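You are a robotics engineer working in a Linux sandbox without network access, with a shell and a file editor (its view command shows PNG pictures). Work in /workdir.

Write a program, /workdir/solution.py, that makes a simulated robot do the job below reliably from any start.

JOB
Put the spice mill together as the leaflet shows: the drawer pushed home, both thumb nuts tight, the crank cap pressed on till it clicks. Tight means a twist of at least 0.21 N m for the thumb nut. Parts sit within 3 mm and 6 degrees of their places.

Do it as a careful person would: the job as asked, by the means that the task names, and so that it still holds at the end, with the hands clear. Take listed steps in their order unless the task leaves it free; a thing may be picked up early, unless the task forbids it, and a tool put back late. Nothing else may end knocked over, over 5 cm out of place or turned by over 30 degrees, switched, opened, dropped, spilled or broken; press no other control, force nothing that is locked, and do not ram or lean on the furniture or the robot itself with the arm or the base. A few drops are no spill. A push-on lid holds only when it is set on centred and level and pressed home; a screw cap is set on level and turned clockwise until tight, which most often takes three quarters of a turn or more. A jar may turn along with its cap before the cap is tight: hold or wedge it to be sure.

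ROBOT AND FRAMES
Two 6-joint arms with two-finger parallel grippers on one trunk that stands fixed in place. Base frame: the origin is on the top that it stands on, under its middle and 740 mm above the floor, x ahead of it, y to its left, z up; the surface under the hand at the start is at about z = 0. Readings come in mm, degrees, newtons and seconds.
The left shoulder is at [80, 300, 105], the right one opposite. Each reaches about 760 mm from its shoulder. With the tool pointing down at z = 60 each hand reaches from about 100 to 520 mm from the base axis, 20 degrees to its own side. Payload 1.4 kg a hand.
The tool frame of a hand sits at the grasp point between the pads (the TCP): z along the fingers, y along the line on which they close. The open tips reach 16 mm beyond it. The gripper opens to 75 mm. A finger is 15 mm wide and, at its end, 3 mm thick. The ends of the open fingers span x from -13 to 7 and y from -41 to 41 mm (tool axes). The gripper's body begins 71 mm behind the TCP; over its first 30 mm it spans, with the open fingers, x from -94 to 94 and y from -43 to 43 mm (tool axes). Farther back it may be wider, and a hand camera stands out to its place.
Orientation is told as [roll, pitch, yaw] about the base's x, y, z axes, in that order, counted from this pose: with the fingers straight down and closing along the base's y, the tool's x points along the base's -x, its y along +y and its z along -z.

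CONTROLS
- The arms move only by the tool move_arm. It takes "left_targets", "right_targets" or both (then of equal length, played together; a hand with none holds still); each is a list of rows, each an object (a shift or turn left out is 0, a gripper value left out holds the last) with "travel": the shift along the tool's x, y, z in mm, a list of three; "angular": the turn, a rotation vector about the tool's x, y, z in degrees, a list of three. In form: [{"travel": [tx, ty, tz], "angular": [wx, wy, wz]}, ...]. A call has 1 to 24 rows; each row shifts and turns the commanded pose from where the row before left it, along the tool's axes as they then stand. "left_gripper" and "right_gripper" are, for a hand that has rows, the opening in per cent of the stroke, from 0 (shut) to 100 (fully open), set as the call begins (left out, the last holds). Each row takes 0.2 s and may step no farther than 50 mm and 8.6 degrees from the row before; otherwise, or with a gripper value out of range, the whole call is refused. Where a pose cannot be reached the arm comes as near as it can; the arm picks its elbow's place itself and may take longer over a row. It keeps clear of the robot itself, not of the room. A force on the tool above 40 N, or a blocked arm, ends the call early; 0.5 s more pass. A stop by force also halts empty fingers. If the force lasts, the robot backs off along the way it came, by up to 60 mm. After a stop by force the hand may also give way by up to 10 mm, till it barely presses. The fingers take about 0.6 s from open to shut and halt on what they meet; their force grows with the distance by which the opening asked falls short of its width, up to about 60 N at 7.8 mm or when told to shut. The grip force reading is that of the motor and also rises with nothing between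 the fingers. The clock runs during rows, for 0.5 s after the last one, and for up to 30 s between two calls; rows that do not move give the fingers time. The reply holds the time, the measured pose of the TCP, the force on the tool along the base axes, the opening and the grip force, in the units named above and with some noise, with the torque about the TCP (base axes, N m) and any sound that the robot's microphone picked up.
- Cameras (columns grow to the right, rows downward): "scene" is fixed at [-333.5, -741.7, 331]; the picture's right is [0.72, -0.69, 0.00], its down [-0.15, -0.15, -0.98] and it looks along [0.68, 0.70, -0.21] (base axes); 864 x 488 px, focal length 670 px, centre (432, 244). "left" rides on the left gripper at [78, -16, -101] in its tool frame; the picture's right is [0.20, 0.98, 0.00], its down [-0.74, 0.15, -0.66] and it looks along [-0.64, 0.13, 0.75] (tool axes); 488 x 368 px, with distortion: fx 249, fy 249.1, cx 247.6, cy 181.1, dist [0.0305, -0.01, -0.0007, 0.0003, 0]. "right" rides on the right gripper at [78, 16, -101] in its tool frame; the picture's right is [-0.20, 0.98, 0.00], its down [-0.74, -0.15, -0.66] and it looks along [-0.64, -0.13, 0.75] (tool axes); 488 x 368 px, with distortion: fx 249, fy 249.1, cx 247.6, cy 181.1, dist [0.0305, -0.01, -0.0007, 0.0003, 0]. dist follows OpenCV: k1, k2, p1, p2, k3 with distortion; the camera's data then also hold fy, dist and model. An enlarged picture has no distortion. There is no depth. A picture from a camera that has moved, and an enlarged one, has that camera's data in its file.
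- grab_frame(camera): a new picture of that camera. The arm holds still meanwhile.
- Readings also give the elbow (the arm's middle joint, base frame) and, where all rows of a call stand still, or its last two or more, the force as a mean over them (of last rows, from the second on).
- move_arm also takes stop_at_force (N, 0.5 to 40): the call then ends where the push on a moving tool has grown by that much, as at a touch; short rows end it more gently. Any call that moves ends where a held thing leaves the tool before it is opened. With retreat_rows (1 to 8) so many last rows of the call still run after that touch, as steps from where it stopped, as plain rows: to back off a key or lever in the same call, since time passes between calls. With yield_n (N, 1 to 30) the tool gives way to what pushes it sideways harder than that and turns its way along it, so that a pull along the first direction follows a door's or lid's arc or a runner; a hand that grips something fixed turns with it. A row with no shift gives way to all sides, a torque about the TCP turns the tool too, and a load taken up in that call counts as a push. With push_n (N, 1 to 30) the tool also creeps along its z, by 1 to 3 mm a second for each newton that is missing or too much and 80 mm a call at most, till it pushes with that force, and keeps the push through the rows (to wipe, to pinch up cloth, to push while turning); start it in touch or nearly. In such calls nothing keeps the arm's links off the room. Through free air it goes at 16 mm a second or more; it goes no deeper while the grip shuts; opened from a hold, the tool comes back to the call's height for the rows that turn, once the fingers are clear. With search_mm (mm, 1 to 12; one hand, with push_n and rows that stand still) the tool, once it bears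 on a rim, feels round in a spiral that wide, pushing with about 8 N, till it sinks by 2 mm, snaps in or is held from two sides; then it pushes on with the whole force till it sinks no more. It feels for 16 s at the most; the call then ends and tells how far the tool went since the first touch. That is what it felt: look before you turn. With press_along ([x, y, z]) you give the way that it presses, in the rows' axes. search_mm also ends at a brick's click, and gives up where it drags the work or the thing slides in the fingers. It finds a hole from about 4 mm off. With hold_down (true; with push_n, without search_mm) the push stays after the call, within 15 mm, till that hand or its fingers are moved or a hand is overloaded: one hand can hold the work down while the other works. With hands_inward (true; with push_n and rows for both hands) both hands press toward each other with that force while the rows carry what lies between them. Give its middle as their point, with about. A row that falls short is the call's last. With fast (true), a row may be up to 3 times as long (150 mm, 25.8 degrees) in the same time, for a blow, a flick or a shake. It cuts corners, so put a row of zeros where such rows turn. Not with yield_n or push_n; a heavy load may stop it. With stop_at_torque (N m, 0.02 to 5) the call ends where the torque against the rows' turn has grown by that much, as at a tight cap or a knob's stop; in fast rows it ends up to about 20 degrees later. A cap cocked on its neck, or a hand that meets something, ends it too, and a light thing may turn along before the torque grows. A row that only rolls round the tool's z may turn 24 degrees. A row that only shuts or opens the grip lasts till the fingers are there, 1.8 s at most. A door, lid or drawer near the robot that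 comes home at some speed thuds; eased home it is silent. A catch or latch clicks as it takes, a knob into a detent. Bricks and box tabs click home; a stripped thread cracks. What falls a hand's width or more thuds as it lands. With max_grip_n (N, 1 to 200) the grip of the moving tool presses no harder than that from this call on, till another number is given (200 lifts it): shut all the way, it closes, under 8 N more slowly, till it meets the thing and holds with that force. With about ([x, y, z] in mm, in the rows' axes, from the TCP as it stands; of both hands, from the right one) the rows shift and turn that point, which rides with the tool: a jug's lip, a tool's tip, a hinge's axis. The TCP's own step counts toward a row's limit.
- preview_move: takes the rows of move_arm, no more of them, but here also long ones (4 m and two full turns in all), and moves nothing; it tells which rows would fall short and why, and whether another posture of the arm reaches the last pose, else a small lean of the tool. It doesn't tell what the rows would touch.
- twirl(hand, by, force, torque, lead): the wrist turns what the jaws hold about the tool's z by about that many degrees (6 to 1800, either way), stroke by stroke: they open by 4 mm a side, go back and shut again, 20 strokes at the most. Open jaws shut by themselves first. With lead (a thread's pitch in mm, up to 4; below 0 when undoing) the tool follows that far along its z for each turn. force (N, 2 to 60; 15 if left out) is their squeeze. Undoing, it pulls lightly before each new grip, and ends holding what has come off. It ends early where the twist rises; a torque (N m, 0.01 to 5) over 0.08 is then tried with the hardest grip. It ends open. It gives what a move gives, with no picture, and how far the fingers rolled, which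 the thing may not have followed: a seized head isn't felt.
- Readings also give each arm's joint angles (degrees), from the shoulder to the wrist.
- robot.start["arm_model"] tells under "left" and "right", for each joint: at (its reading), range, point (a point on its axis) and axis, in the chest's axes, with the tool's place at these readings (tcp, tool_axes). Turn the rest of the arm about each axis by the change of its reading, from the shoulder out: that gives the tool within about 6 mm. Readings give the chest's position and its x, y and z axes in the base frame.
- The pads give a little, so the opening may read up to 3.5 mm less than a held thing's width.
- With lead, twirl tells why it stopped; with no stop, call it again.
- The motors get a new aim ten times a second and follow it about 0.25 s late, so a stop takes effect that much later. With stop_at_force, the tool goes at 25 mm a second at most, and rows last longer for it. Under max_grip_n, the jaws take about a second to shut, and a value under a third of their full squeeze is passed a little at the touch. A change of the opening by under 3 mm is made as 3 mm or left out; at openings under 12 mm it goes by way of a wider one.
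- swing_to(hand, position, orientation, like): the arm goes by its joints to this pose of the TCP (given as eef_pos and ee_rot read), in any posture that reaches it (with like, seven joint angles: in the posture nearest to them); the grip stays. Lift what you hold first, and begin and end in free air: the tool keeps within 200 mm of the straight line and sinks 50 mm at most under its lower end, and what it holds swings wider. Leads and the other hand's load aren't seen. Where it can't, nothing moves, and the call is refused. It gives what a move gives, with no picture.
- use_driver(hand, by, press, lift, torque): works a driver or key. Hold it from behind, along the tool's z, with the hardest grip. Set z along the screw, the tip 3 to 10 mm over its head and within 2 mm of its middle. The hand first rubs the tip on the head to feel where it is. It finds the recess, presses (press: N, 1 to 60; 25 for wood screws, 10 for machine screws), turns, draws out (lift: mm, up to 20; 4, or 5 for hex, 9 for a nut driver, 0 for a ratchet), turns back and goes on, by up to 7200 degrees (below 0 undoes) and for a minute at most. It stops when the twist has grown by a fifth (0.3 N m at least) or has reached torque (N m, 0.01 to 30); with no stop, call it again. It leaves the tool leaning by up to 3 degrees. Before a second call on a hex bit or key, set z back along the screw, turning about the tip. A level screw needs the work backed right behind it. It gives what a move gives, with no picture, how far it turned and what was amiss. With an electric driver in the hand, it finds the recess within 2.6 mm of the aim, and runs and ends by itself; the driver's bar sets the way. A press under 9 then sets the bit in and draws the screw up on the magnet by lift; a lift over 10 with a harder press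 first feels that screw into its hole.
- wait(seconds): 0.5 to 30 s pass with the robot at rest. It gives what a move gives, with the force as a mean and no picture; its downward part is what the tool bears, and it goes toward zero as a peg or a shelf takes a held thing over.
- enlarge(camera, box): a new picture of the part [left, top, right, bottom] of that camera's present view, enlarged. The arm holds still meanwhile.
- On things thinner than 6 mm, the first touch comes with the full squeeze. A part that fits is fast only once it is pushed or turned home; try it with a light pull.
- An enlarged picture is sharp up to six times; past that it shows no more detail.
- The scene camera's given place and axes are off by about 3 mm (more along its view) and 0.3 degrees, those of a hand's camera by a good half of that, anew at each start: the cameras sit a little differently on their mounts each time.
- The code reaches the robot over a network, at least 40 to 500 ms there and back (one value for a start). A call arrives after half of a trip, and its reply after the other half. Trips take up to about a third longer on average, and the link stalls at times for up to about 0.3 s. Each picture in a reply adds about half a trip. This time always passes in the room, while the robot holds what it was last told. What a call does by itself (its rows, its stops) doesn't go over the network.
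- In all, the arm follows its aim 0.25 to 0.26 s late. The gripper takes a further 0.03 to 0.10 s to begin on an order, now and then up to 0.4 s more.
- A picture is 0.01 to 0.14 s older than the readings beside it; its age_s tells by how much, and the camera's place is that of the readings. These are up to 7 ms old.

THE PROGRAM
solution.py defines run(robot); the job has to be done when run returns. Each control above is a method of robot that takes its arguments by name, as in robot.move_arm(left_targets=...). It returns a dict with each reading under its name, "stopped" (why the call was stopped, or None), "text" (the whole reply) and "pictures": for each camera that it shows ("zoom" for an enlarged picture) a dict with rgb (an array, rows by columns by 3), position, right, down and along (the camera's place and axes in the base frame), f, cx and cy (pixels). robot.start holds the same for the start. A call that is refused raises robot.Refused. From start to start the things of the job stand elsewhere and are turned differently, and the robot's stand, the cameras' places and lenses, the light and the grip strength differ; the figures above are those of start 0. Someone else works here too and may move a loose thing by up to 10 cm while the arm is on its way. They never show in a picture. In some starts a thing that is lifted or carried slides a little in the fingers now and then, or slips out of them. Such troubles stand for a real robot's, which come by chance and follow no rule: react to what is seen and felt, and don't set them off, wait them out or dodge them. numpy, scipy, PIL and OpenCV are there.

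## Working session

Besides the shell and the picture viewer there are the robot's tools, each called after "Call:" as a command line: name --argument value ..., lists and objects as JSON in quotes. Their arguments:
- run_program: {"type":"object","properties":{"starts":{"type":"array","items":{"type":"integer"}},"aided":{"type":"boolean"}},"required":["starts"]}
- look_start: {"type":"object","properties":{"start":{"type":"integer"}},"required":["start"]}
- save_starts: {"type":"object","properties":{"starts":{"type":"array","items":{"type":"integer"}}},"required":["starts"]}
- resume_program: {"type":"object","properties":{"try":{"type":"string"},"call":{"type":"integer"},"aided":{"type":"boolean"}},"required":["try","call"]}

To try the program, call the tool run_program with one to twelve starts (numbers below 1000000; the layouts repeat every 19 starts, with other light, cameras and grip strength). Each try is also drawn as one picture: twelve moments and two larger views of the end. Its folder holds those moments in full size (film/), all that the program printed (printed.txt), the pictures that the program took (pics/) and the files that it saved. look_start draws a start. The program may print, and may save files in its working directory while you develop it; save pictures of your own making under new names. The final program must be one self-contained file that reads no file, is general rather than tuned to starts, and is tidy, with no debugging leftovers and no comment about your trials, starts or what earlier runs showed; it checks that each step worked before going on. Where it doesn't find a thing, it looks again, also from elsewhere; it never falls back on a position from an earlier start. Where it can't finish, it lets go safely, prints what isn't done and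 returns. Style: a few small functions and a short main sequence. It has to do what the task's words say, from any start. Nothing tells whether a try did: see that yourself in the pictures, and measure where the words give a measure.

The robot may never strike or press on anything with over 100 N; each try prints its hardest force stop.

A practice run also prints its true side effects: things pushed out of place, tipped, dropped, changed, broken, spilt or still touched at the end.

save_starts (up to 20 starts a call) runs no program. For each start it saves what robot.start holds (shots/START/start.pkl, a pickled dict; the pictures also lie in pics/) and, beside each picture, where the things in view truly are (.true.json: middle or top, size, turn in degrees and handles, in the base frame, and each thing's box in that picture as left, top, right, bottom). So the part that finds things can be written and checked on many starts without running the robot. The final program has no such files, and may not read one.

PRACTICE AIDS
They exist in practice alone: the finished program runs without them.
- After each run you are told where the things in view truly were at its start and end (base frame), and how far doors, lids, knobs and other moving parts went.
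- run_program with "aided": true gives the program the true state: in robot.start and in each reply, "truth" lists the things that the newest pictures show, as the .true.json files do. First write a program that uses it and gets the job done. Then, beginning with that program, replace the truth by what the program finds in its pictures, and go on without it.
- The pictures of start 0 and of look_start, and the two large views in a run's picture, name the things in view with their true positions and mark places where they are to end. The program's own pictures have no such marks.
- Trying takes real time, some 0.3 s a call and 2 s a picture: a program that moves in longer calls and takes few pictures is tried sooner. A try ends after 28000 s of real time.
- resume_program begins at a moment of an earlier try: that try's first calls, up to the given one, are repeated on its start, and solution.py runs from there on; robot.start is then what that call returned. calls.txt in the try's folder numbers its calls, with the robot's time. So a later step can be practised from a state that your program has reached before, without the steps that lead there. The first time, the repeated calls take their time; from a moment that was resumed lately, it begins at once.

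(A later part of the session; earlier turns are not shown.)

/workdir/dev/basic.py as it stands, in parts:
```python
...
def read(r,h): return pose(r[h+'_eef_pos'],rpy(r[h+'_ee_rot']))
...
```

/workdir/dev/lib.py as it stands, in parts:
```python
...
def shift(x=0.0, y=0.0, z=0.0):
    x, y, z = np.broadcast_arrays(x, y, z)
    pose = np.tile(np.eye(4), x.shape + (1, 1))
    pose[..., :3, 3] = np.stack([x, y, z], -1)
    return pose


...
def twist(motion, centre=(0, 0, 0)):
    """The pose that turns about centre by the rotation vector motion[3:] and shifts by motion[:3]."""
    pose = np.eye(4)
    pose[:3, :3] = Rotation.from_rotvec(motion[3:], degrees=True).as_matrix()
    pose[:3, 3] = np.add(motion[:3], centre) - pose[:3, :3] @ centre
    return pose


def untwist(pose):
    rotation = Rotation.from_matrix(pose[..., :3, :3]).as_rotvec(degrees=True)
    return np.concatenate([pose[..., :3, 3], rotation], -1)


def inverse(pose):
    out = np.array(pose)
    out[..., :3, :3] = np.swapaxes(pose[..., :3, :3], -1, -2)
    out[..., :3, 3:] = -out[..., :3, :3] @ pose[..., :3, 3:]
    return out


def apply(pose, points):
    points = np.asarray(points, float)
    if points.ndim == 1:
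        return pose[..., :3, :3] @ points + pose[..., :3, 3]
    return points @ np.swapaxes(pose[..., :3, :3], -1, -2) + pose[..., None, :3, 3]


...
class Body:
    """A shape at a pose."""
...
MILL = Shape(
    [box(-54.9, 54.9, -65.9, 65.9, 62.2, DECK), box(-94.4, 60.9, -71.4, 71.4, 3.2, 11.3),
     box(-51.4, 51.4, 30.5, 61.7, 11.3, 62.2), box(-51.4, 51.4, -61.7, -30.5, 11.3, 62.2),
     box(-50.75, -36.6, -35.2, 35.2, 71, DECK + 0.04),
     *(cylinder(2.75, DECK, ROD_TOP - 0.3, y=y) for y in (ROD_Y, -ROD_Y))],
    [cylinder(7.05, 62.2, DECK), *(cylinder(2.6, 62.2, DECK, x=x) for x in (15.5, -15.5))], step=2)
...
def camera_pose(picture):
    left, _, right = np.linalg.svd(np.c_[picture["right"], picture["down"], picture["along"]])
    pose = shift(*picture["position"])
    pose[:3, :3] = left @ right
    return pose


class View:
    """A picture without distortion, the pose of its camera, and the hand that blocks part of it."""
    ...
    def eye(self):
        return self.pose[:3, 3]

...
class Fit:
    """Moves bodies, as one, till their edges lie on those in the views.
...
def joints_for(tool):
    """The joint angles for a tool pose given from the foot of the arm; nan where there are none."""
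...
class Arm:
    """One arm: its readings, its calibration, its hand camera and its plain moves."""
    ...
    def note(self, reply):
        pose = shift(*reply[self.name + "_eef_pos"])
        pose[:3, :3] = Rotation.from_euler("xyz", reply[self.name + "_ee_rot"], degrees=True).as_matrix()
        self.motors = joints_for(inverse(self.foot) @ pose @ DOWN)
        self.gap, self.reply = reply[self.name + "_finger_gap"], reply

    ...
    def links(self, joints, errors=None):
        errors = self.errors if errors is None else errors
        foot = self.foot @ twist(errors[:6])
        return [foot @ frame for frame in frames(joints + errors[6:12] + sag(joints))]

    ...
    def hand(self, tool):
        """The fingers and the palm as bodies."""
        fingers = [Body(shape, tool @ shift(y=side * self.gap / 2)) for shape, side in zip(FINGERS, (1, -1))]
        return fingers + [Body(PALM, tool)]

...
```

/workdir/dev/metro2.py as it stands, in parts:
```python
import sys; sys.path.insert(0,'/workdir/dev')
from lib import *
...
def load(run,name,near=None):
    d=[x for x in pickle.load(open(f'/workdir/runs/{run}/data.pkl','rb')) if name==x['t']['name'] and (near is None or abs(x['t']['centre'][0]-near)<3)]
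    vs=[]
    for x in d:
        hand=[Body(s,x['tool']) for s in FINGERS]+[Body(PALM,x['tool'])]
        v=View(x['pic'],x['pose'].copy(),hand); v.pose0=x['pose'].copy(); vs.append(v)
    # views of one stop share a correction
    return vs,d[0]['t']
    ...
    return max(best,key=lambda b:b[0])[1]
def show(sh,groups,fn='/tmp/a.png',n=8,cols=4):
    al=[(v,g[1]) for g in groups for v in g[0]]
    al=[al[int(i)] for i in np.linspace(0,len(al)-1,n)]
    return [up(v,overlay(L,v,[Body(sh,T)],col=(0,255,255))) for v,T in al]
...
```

```bash
cd /workdir; cat > /tmp/m.py <<'E'
import sys; sys.path.insert(0,'/workdir/dev')
from metro2 import *
import matplotlib; matplotlib.use('Agg'); import matplotlib.pyplot as plt
fig,ax=plt.subplots(2,6,figsize=(20,8))
for row,run in enumerate(('015_start4','015_start5')):
    log,n,err,gm,M=pickle.load(open(f'/workdir/runs/{run}/data.pkl','rb'))
    class R: start=pickle.load(open(f'/workdir/shots/{run[-1]}/start.pkl','rb'))
    arm=Arm(R,n); arm.errors=err; arm.given_mount=gm; arm.mount=gm@twist(err[12:]); arm.gap=60
    print(log[3]['g'],{k:v for k,v in log[3]['pic'].items() if k!='rgb'}) if row==0 else 0
    out=[]
    for x in log:
        qc=joints_for(inverse(arm.foot)@camera_pose(x['pic'])@inverse(gm)); arm.note(x['r']); qr=arm.motors
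        T=arm.links(qc)[-1]; v=View(x['pic'],T@arm.mount,arm.hand(T)); b=Body(MILL,M)
        f=Fit([v],[b],b.middle,[4]*3+[1]*3,(5,3,2,1.5,1,1)); C=inverse(f.motion)@v.pose
        out.append((qc,qr,C,f.information))
    pickle.dump(out,open(f'/tmp/{run}.pkl','wb'))
    for j in range(6):
        idx=[i for i,x in enumerate(log) if x['j']==j]; q0=log[0]['aim']; C0=out[idx[0]][2]; T0=arm.links(out[idx[0]][0])[-1]@arm.mount; tr=[]
        for i in idx:
            qc,_,C,H=out[i]; mid=apply(M,MILL.middle); Lc=np.linalg.cholesky(H).T
            def res(d):
                Cp=arm.links(qc+np.eye(6)[j]*d)[-1]@arm.mount@inverse(T0)@C0
                return Lc@untwist(shift(*-mid)@C@inverse(Cp)@shift(*mid))
            tr.append(qc[j]-q0[j]+least_squares(res,[0.]).x[0])
        a=[log[i]['a'] for i in idx]
        ax[row,j].plot(a,[out[i][0][j]-q0[j] for i in idx],'.-',label='read(cam)'); ax[row,j].plot(a,[out[i][1][j]-q0[j] for i in idx],'x:',label='read'); ax[row,j].plot(a,tr,'.-',label='true'); ax[row,j].grid()
ax[0,0].legend(); plt.tight_layout(); plt.savefig('/tmp/a.png',dpi=85)
E
python3 /tmp/m.py
```

```text
Traceback (most recent call last):
  File "/tmp/m.py", line 3, in <module>
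    import matplotlib; matplotlib.use('Agg'); import matplotlib.pyplot as plt
    ^^^^^^^^^^^^^^^^^
ModuleNotFoundError: No module named 'matplotlib'
```

```bash
cd /workdir; ls; wc -l src/*.py dev/*.py; cat /tmp/m.py
```

```text
dev
pics
runs
shots
solution.py
src
start0
tt.py
   196 src/10_geometry.py
    22 src/20_models.py
   134 src/30_vision.py
   159 src/40_arm.py
   166 src/50_cell.py
   102 src/60_calibrate.py
    40 dev/armfit.py
    24 dev/armfit2.py
    21 dev/armfit3.py
    91 dev/basic.py
     7 dev/build.py
    10 dev/cal0.py
    40 dev/dbg.py
   779 dev/lib.py
    32 dev/metro.py
    66 dev/metro2.py
     7 dev/mill0.py
     9 dev/show.py
    21 dev/t1.py
    48 dev/t2.py
    16 dev/t3.py
    13 dev/t4.py
    11 dev/view.py
   118 dev/vis0.py
  2132 total
import sys; sys.path.insert(0,'/workdir/dev')
from metro2 import *
import matplotlib; matplotlib.use('Agg'); import matplotlib.pyplot as plt
fig,ax=plt.subplots(2,6,figsize=(20,8))
for row,run in enumerate(('015_start4','015_start5')):
    log,n,err,gm,M=pickle.load(open(f'/workdir/runs/{run}/data.pkl','rb'))
    class R: start=pickle.load(open(f'/workdir/shots/{run[-1]}/start.pkl','rb'))
    arm=Arm(R,n); arm.errors=err; arm.given_mount=gm; arm.mount=gm@twist(err[12:]); arm.gap=60
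    print(log[3]['g'],{k:v for k,v in log[3]['pic'].items() if k!='rgb'}) if row==0 else 0
    out=[]
    for x in log:
        qc=joints_for(inverse(arm.foot)@camera_pose(x['pic'])@inverse(gm)); arm.note(x['r']); qr=arm.motors
        T=arm.links(qc)[-1]; v=View(x['pic'],T@arm.mount,arm.hand(T)); b=Body(MILL,M)
        f=Fit([v],[b],b.middle,[4]*3+[1]*3,(5,3,2,1.5,1,1)); C=inverse(f.motion)@v.pose
        out.append((qc,qr,C,f.information))
    pickle.dump(out,open(f'/tmp/{run}.pkl','wb'))
    for j in range(6):
        idx=[i for i,x in enumerate(log) if x['j']==j]; q0=log[0]['aim']; C0=out[idx[0]][2]; T0=arm.links(out[idx[0]][0])[-1]@arm.mount; tr=[]
        for i in idx:
            qc,_,C,H=out[i]; mid=apply(M,MILL.middle); Lc=np.linalg.cholesky(H).T
            def res(d):
                Cp=arm.links(qc+np.eye(6)[j]*d)[-1]@arm.mount@inverse(T0)@C0
                return Lc@untwist(shift(*-mid)@C@inverse(Cp)@shift(*mid))
            tr.append(qc[j]-q0[j]+least_squares(res,[0.]).x[0])
        a=[log[i]['a'] for i in idx]
        ax[row,j].plot(a,[out[i][0][j]-q0[j] for i in idx],'.-',label='read(cam)'); ax[row,j].plot(a,[out[i][1][j]-q0[j] for i in idx],'x:',label='read'); ax[row,j].plot(a,tr,'.-',label='true'); ax[row,j].grid()
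ax[0,0].legend(); plt.tight_layout(); plt.savefig('/tmp/a.png',dpi=85)
```

```bash
cd /workdir; cat src/10_geometry.py src/20_models.py src/30_vision.py
```

```text
"""Puts the spice mill together with two arms and their hand cameras.

The arms are calibrated on the mill body, the parts are found by fitting their models to picture
edges, and each part is then picked, measured in the hand, lined up, put in place and checked.
Units are mm and degrees; poses are 4 x 4 matrices in the base frame, often stacked in arrays.
"""
import cv2
import numpy as np
from scipy.optimize import least_squares
from scipy.spatial import ConvexHull
from scipy.spatial.transform import Rotation

X, Y, Z = 0, 1, 2
UP = np.array([0.0, 0.0, 1.0])
RANDOM = np.random.default_rng(0)


class Trouble(Exception):
    """An attempt did not work out; the step may be tried again."""


# ---------------------------------------------------------------- geometry

def shift(x=0.0, y=0.0, z=0.0):
    x, y, z = np.broadcast_arrays(x, y, z)
    pose = np.tile(np.eye(4), x.shape + (1, 1))
    pose[..., :3, 3] = np.stack([x, y, z], -1)
    return pose


def turn(axis, degrees):
    angle = np.radians(degrees)
    pose = np.tile(np.eye(4), np.shape(angle) + (1, 1))
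    i, j = (axis + 1) % 3, (axis + 2) % 3
    pose[..., i, i] = pose[..., j, j] = np.cos(angle)
    pose[..., j, i], pose[..., i, j] = np.sin(angle), -np.sin(angle)
    return pose


def twist(motion, centre=(0, 0, 0)):
    """The pose that turns about centre by the rotation vector motion[3:] and shifts by motion[:3]."""
    pose = np.eye(4)
    pose[:3, :3] = Rotation.from_rotvec(motion[3:], degrees=True).as_matrix()
    pose[:3, 3] = np.add(motion[:3], centre) - pose[:3, :3] @ centre
    return pose


def untwist(pose):
    rotation = Rotation.from_matrix(pose[..., :3, :3]).as_rotvec(degrees=True)
    return np.concatenate([pose[..., :3, 3], rotation], -1)


def inverse(pose):
    out = np.array(pose)
    out[..., :3, :3] = np.swapaxes(pose[..., :3, :3], -1, -2)
    out[..., :3, 3:] = -out[..., :3, :3] @ pose[..., :3, 3:]
    return out


def apply(pose, points):
    points = np.asarray(points, float)
    if points.ndim == 1:
        return pose[..., :3, :3] @ points + pose[..., :3, 3]
    return points @ np.swapaxes(pose[..., :3, :3], -1, -2) + pose[..., None, :3, 3]


def length(vectors):
    return np.linalg.norm(vectors, axis=-1)


def unit(vectors):
    return vectors / (length(vectors)[..., None] + 1e-12)


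def angle_between(a, b):
    return np.degrees(np.arccos(np.clip((unit(a) * unit(b)).sum(-1), -1, 1)))


def swing(a, b, centre=(0, 0, 0)):
    """The least turn about centre that takes direction a to direction b."""
    return twist(np.r_[0, 0, 0, unit(np.cross(a, b) + 1e-9) * angle_between(a, b)], centre)


def combine(*stacks):
    """All products of one pose from each stack."""
    poses = np.eye(4)[None]
    for stack in stacks:
        poses = (poses[:, None] @ np.reshape(stack, (-1, 4, 4))[None]).reshape(-1, 4, 4)
    return poses


def box(x0, x1, y0, y1, z0, z1):
    return np.array([(x, y, z) for x in (x0, x1) for y in (y0, y1) for z in (z0, z1)], float)


def lathe(*profile, x=0.0, y=0.0):
    """Corners of a convex turned piece, from pairs of radius and height."""
    angles = np.radians(np.arange(0, 360, 10))
    return np.concatenate([np.c_[x + r * np.cos(angles), y + r * np.sin(angles), np.full(36, z)]
                           for r, z in profile])


def cylinder(radius, z0, z1, x=0.0, y=0.0):
    return lathe((radius, z0), (radius, z1), x=x, y=y)


class Shape:
    """Convex pieces less convex bores, with points along the edges that a camera may see."""

    def __init__(self, pieces, bores=(), step=1.5):
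        self.pieces = list(pieces)
        hulls = [ConvexHull(corners) for corners in [*pieces, *bores]]
        planes = [np.unique(hull.equations.round(6) + 0.0, axis=0) for hull in hulls]
        self.solids, self.bores = planes[:len(pieces)], planes[len(pieces):]
        corners = np.concatenate(self.pieces)
        self.low, self.high = corners.min(0), corners.max(0)
        self.middle, self.size = (self.low + self.high) / 2, length(self.high - self.low)
        rows = np.concatenate([self.edge_rows(hull, i >= len(pieces), step) for i, hull in enumerate(hulls)])
        rows = rows[abs(self.distance(rows[:, :3])) < 0.05]
        self.points, self.tangents, self.face_a, self.face_b = np.split(rows[:, :12], 4, axis=1)
        self.in_bore, self.sharp = rows[:, 12] > 0, (self.face_a * self.face_b).sum(1) < 0.85

    @staticmethod
    def edge_rows(hull, is_bore, step):
        rows, normals = [], hull.equations[:, :3]
        for i, neighbours in enumerate(hull.neighbors):
            for corner, j in enumerate(neighbours):
                if i < j and normals[i] @ normals[j] < (0.85 if is_bore else 0.99999):
                    a, b = hull.points[np.delete(hull.simplices[i], corner)]
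                    count = max(1, round(length(b - a) / step))
                    rest = np.r_[unit(b - a), normals[i], normals[j], is_bore]
                    along = (np.arange(count)[:, None] + 0.5) / count
                    rows.append(np.c_[a + (b - a) * along, np.tile(rest, (count, 1))])
        return np.concatenate(rows)

    def distance(self, points):
        def outside(planes):
            return (points @ planes[:, :3].T + planes[:, 3]).max(1)
        distance = np.min([outside(planes) for planes in self.solids], 0)
        for planes in self.bores:
            distance = np.maximum(distance, -outside(planes))
        return distance

    def hides(self, eye, points, grow=-0.12):
        """Which of the points the shape hides from the eye."""
        def span(planes, grow):
            rate = (points - eye) @ planes[:, :3].T + 1e-12
            meet = -(planes[:, :3] @ eye + planes[:, 3] - grow) / rate
            return np.where(rate < 0, meet, 0).max(1).clip(0), np.where(rate > 0, meet, 1).min(1).clip(None, 1)
        gaps = [span(planes, -grow) for planes in self.bores]
        hidden = np.zeros(len(points), bool)
        for planes in self.solids:
            enter, leave = span(planes, grow)
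            for gap_start, gap_end in gaps + gaps:
                enter = np.where((gap_start <= enter) & (gap_end > enter), gap_end, enter)
            hidden |= enter < leave
        return hidden

    def outline(self, eye, most=700):
        """Indices of the edge points that show as lines from the eye."""
        front_a, front_b = (((eye - self.points) * face).sum(1) > 0 for face in (self.face_a, self.face_b))
        index = np.flatnonzero(self.in_bore | (front_a != front_b) | (self.sharp & front_a))
        index = index[np.linspace(0, len(index) - 1, min(most, len(index))).astype(int)]
        return index[~self.hides(eye, self.points[index])]

    def cloud(self, spacing):
        """Points spread over the edges, for collision tests."""
        return self.points[np.unique((self.points / spacing).round(), axis=0, return_index=True)[1]]


class Body:
    """A shape at a pose."""

    def __init__(self, shape, pose):
        self.shape, self.pose = shape, pose

    @property
    def middle(self):
        return apply(self.pose, self.shape.middle)

    def distance(self, points, within=60.0):
        """Distance of the points from the body, exact only when it is less than within."""
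        local = apply(inverse(self.pose), points)
        distance = np.maximum(self.shape.low - local, local - self.shape.high).max(-1)
        near = distance < within
        if near.any():
            distance[near] = self.shape.distance(local[near])
        return distance

    def hides(self, eye, points, grow=-0.12):
        back = inverse(self.pose)
        rays = unit(points - eye)
        near = length(np.cross(self.middle - eye, rays)) < self.shape.size / 2 + abs(grow)
        if near.any():
            near[near] = self.shape.hides(apply(back, eye), apply(back, points[near]), grow)
        return near


# ---------------------------------------------------------------- models

ROD_Y, ROD_TOP, DECK, BOARD_TOP = 48.0, 175.0, 72.0, 12.0

MILL = Shape(
    [box(-54.9, 54.9, -65.9, 65.9, 62.2, DECK), box(-94.4, 60.9, -71.4, 71.4, 3.2, 11.3),
     box(-51.4, 51.4, 30.5, 61.7, 11.3, 62.2), box(-51.4, 51.4, -61.7, -30.5, 11.3, 62.2),
     box(-50.75, -36.6, -35.2, 35.2, 71, DECK + 0.04),
     *(cylinder(2.75, DECK, ROD_TOP - 0.3, y=y) for y in (ROD_Y, -ROD_Y))],
    [cylinder(7.05, 62.2, DECK), *(cylinder(2.6, 62.2, DECK, x=x) for x in (15.5, -15.5))], step=2)
BOARD = Shape([box(-145, 145, -120, 120, 2, BOARD_TOP)], step=4)
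UNSEEN = Shape([box(110, 600, -750, 750, 0, 150)], step=99)
BACKDROP = Shape([np.array([(x + 0.5 * z, y, z) for x in (140, 400) for y in (-600, 600) for z in (0, 330)])], step=99)

FINGER_PIECES = [
    np.array([(x, y, z) for z, x0, thick in ((16, -6, 2.2), (-10, -30, 7)) for x in (x0, 6) for y in (0, thick)]),
    np.array([(x, y, z) for z, x0, thick in ((-10, -30, 7), (-33, -60, 18), (-50, -98, 25), (-80, -98, 25))
              for x in (x0, 6) for y in (0, thick)])]
FINGERS = [Shape([corners * (1, side, 1) for corners in FINGER_PIECES]) for side in (1, -1)]
PALM = Shape([box(-98, 7, -43, 43, -90, -57)], step=5)


# ---------------------------------------------------------------- pictures

def camera_pose(picture):
    left, _, right = np.linalg.svd(np.c_[picture["right"], picture["down"], picture["along"]])
    pose = shift(*picture["position"])
    pose[:3, :3] = left @ right
    return pose


class View:
    """A picture without distortion, the pose of its camera, and the hand that blocks part of it."""

    def __init__(self, picture, pose, blockers=()):
        self.pose, self.blockers, self.rgb = pose, list(blockers), picture["rgb"]
        self.focal = np.array([picture["f"], picture.get("fy", picture["f"])])
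        self.centre = np.array([picture["cx"], picture["cy"]]) - 0.5
        self.size = np.array(self.rgb.shape[1::-1])
        if "dist" in picture:
            matrix = np.c_[np.diag(self.focal), self.centre].tolist() + [[0, 0, 1]]
            self.rgb = cv2.undistort(self.rgb, np.array(matrix, float), np.array(picture["dist"], float))
        tone = np.log(cv2.GaussianBlur(self.rgb.astype(np.float32), (0, 0), 0.9) + 25)
        self.slopes = [cv2.Scharr(tone, -1, *order) / 32 for order in ((1, 0), (0, 1))]

    @property
    def eye(self):
        return self.pose[:3, 3]

    def project(self, points):
        local = (points - self.eye) @ self.pose[:3, :3]
        return local[..., :2] / local[..., 2:].clip(1) * self.focal + self.centre

    def rays(self, pixels):
        flat = (pixels - self.centre) / self.focal
        return np.concatenate([flat, np.ones_like(flat[..., :1])], -1) @ self.pose[:3, :3].T

    def holds(self, pixels, border=3):
        return ((pixels > border) & (pixels < self.size - 1 - border)).all(-1)

    def sees(self, points, others=()):
        """Which points lie in the picture and are hidden neither by the hand nor by the others."""
        seen = self.holds(self.project(points))
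        for body, grow in [(body, 0.8) for body in self.blockers] + [(body, -0.12) for body in others]:
            if seen.any():
                seen[seen] = ~body.hides(self.eye, points[seen], grow)
        return seen

    def edges(self, shape, pose, others=(), most=700):
        """Indices of the shape's edge points that this view shows."""
        index = shape.outline(apply(inverse(pose), self.eye), most)
        return index[self.sees(apply(pose, shape.points[index]), others)]

    def lines(self, shape, pose, index):
        """Pixels of these edge points and the directions across their edges."""
        points = apply(pose, shape.points[index])
        pixels = self.project(points)
        along = unit(self.project(points + 0.1 * shape.tangents[index] @ pose[:3, :3].T) - pixels)
        return pixels, along[:, ::-1] * (-1, 1)

    def contrast(self, pixels, across):
        """How much the colour changes across, and not along, each edge at each of its pixels."""
        gx, gy = (cv2.remap(slope, pixels.astype(np.float32), None, cv2.INTER_LINEAR) for slope in self.slopes)
        nx, ny = across.astype(np.float32).T[:, :, None, None]
        return length(gx * nx + gy * ny) - 0.7 * length(gy * nx - gx * ny)

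    def snap(self, pixels, across, reach):
        """The nearest clear edge for each pixel, with a weight."""
        steps = np.arange(-int(2 * reach + 2), int(2 * reach + 2) + 1)
        profile = self.contrast(pixels[:, None] + steps[:, None] * across[:, None], across)
        before, here, after = profile[:, :-2], profile[:, 1:-1], profile[:, 2:]
        strength = saturate(here) * ((here > before) & (here >= after) & (here > 0.008))
        best = np.arange(len(pixels)), (strength * np.exp(-0.5 * (steps[1:-1] / reach) ** 2)).argmax(1)
        bend = np.minimum(before[best] - 2 * here[best] + after[best], -1e-9)
        offset = steps[1:-1][best[1]] + np.clip(0.5 * (before[best] - after[best]) / bend, -1, 1)
        return pixels + offset[:, None] * across, strength[best]


def saturate(contrast):
    contrast = contrast.clip(0)
    return contrast / (contrast + 0.03)


class Fit:
    """Moves bodies, as one, till their edges lie on those in the views.

    It gives the motion, a score from 0 to 1 and the information matrix of the motion about centre.
    spread is the expected size of the motion, and reaches are the search widths in pixels.
    """

    def __init__(self, views, bodies, centre, spread, reaches, others=()):
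        prior = np.diag(1 / np.square(spread, dtype=float))
        found, self.score, self.information = np.zeros(6), 0.0, prior
        for reach in reaches:
            moved = [Body(body.shape, twist(found, centre) @ body.pose) for body in bodies]
            rows = [self.measure(view, body, [b for b in [*moved, *others] if b is not body], centre, reach)
                    for view in views for body in moved]
            rows = np.concatenate(rows)
            if len(rows) < 12:
                break
            slope, miss, strength = rows[:, :6], rows[:, 6], rows[:, 7]
            for _ in range(4):
                weight = strength / (1 + (miss / (0.6 * reach)) ** 2) ** 2 / 4
                self.information = slope.T @ (slope * weight[:, None]) + prior
                step = -np.linalg.solve(self.information, slope.T @ (weight * miss) + prior @ found)
                found, miss = found + step, miss + slope @ step
            self.score = np.mean(strength * np.exp(-0.5 * miss ** 2))
        self.motion = twist(found, centre)

    @staticmethod
    def measure(view, body, others, centre, reach):
        index = view.edges(body.shape, body.pose, others)
        if not len(index):
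            return np.zeros((0, 8))
        points = apply(body.pose, body.shape.points[index])
        pixels, across = view.lines(body.shape, body.pose, index)
        targets, strength = view.snap(pixels, across, reach)
        slope = np.stack([((view.project(points + d) - pixels) * across).sum(1) for d in np.eye(3) / 100], 1) * 100
        return np.c_[slope, np.radians(np.cross(points - centre, slope)), ((pixels - targets) * across).sum(1), strength]


def slide(view, bodies, reach, others=()):
    """The best score, and its turn about the eye, when the bodies' edges are slid over the picture."""
    lines = [view.lines(body.shape, body.pose, view.edges(
        body.shape, body.pose, [b for b in [*bodies, *others] if b is not body], 400)) for body in bodies]
    pixels, across = (np.concatenate(column) for column in zip(*lines))
    if len(pixels) < 12:
        return 0.0, np.eye(4)
    steps = np.arange(-reach, reach + 1)
    offsets = np.stack(np.meshgrid(steps, steps), -1).reshape(-1, 2)
    scores = saturate(view.contrast(pixels[:, None] + offsets, across)).mean(0)
    scores = cv2.GaussianBlur(scores.reshape(len(steps), -1), (0, 0), 1).ravel()
    middle = pixels.mean(0)
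    return scores.max(), swing(view.rays(middle), view.rays(middle + offsets[scores.argmax()]), view.eye)
```

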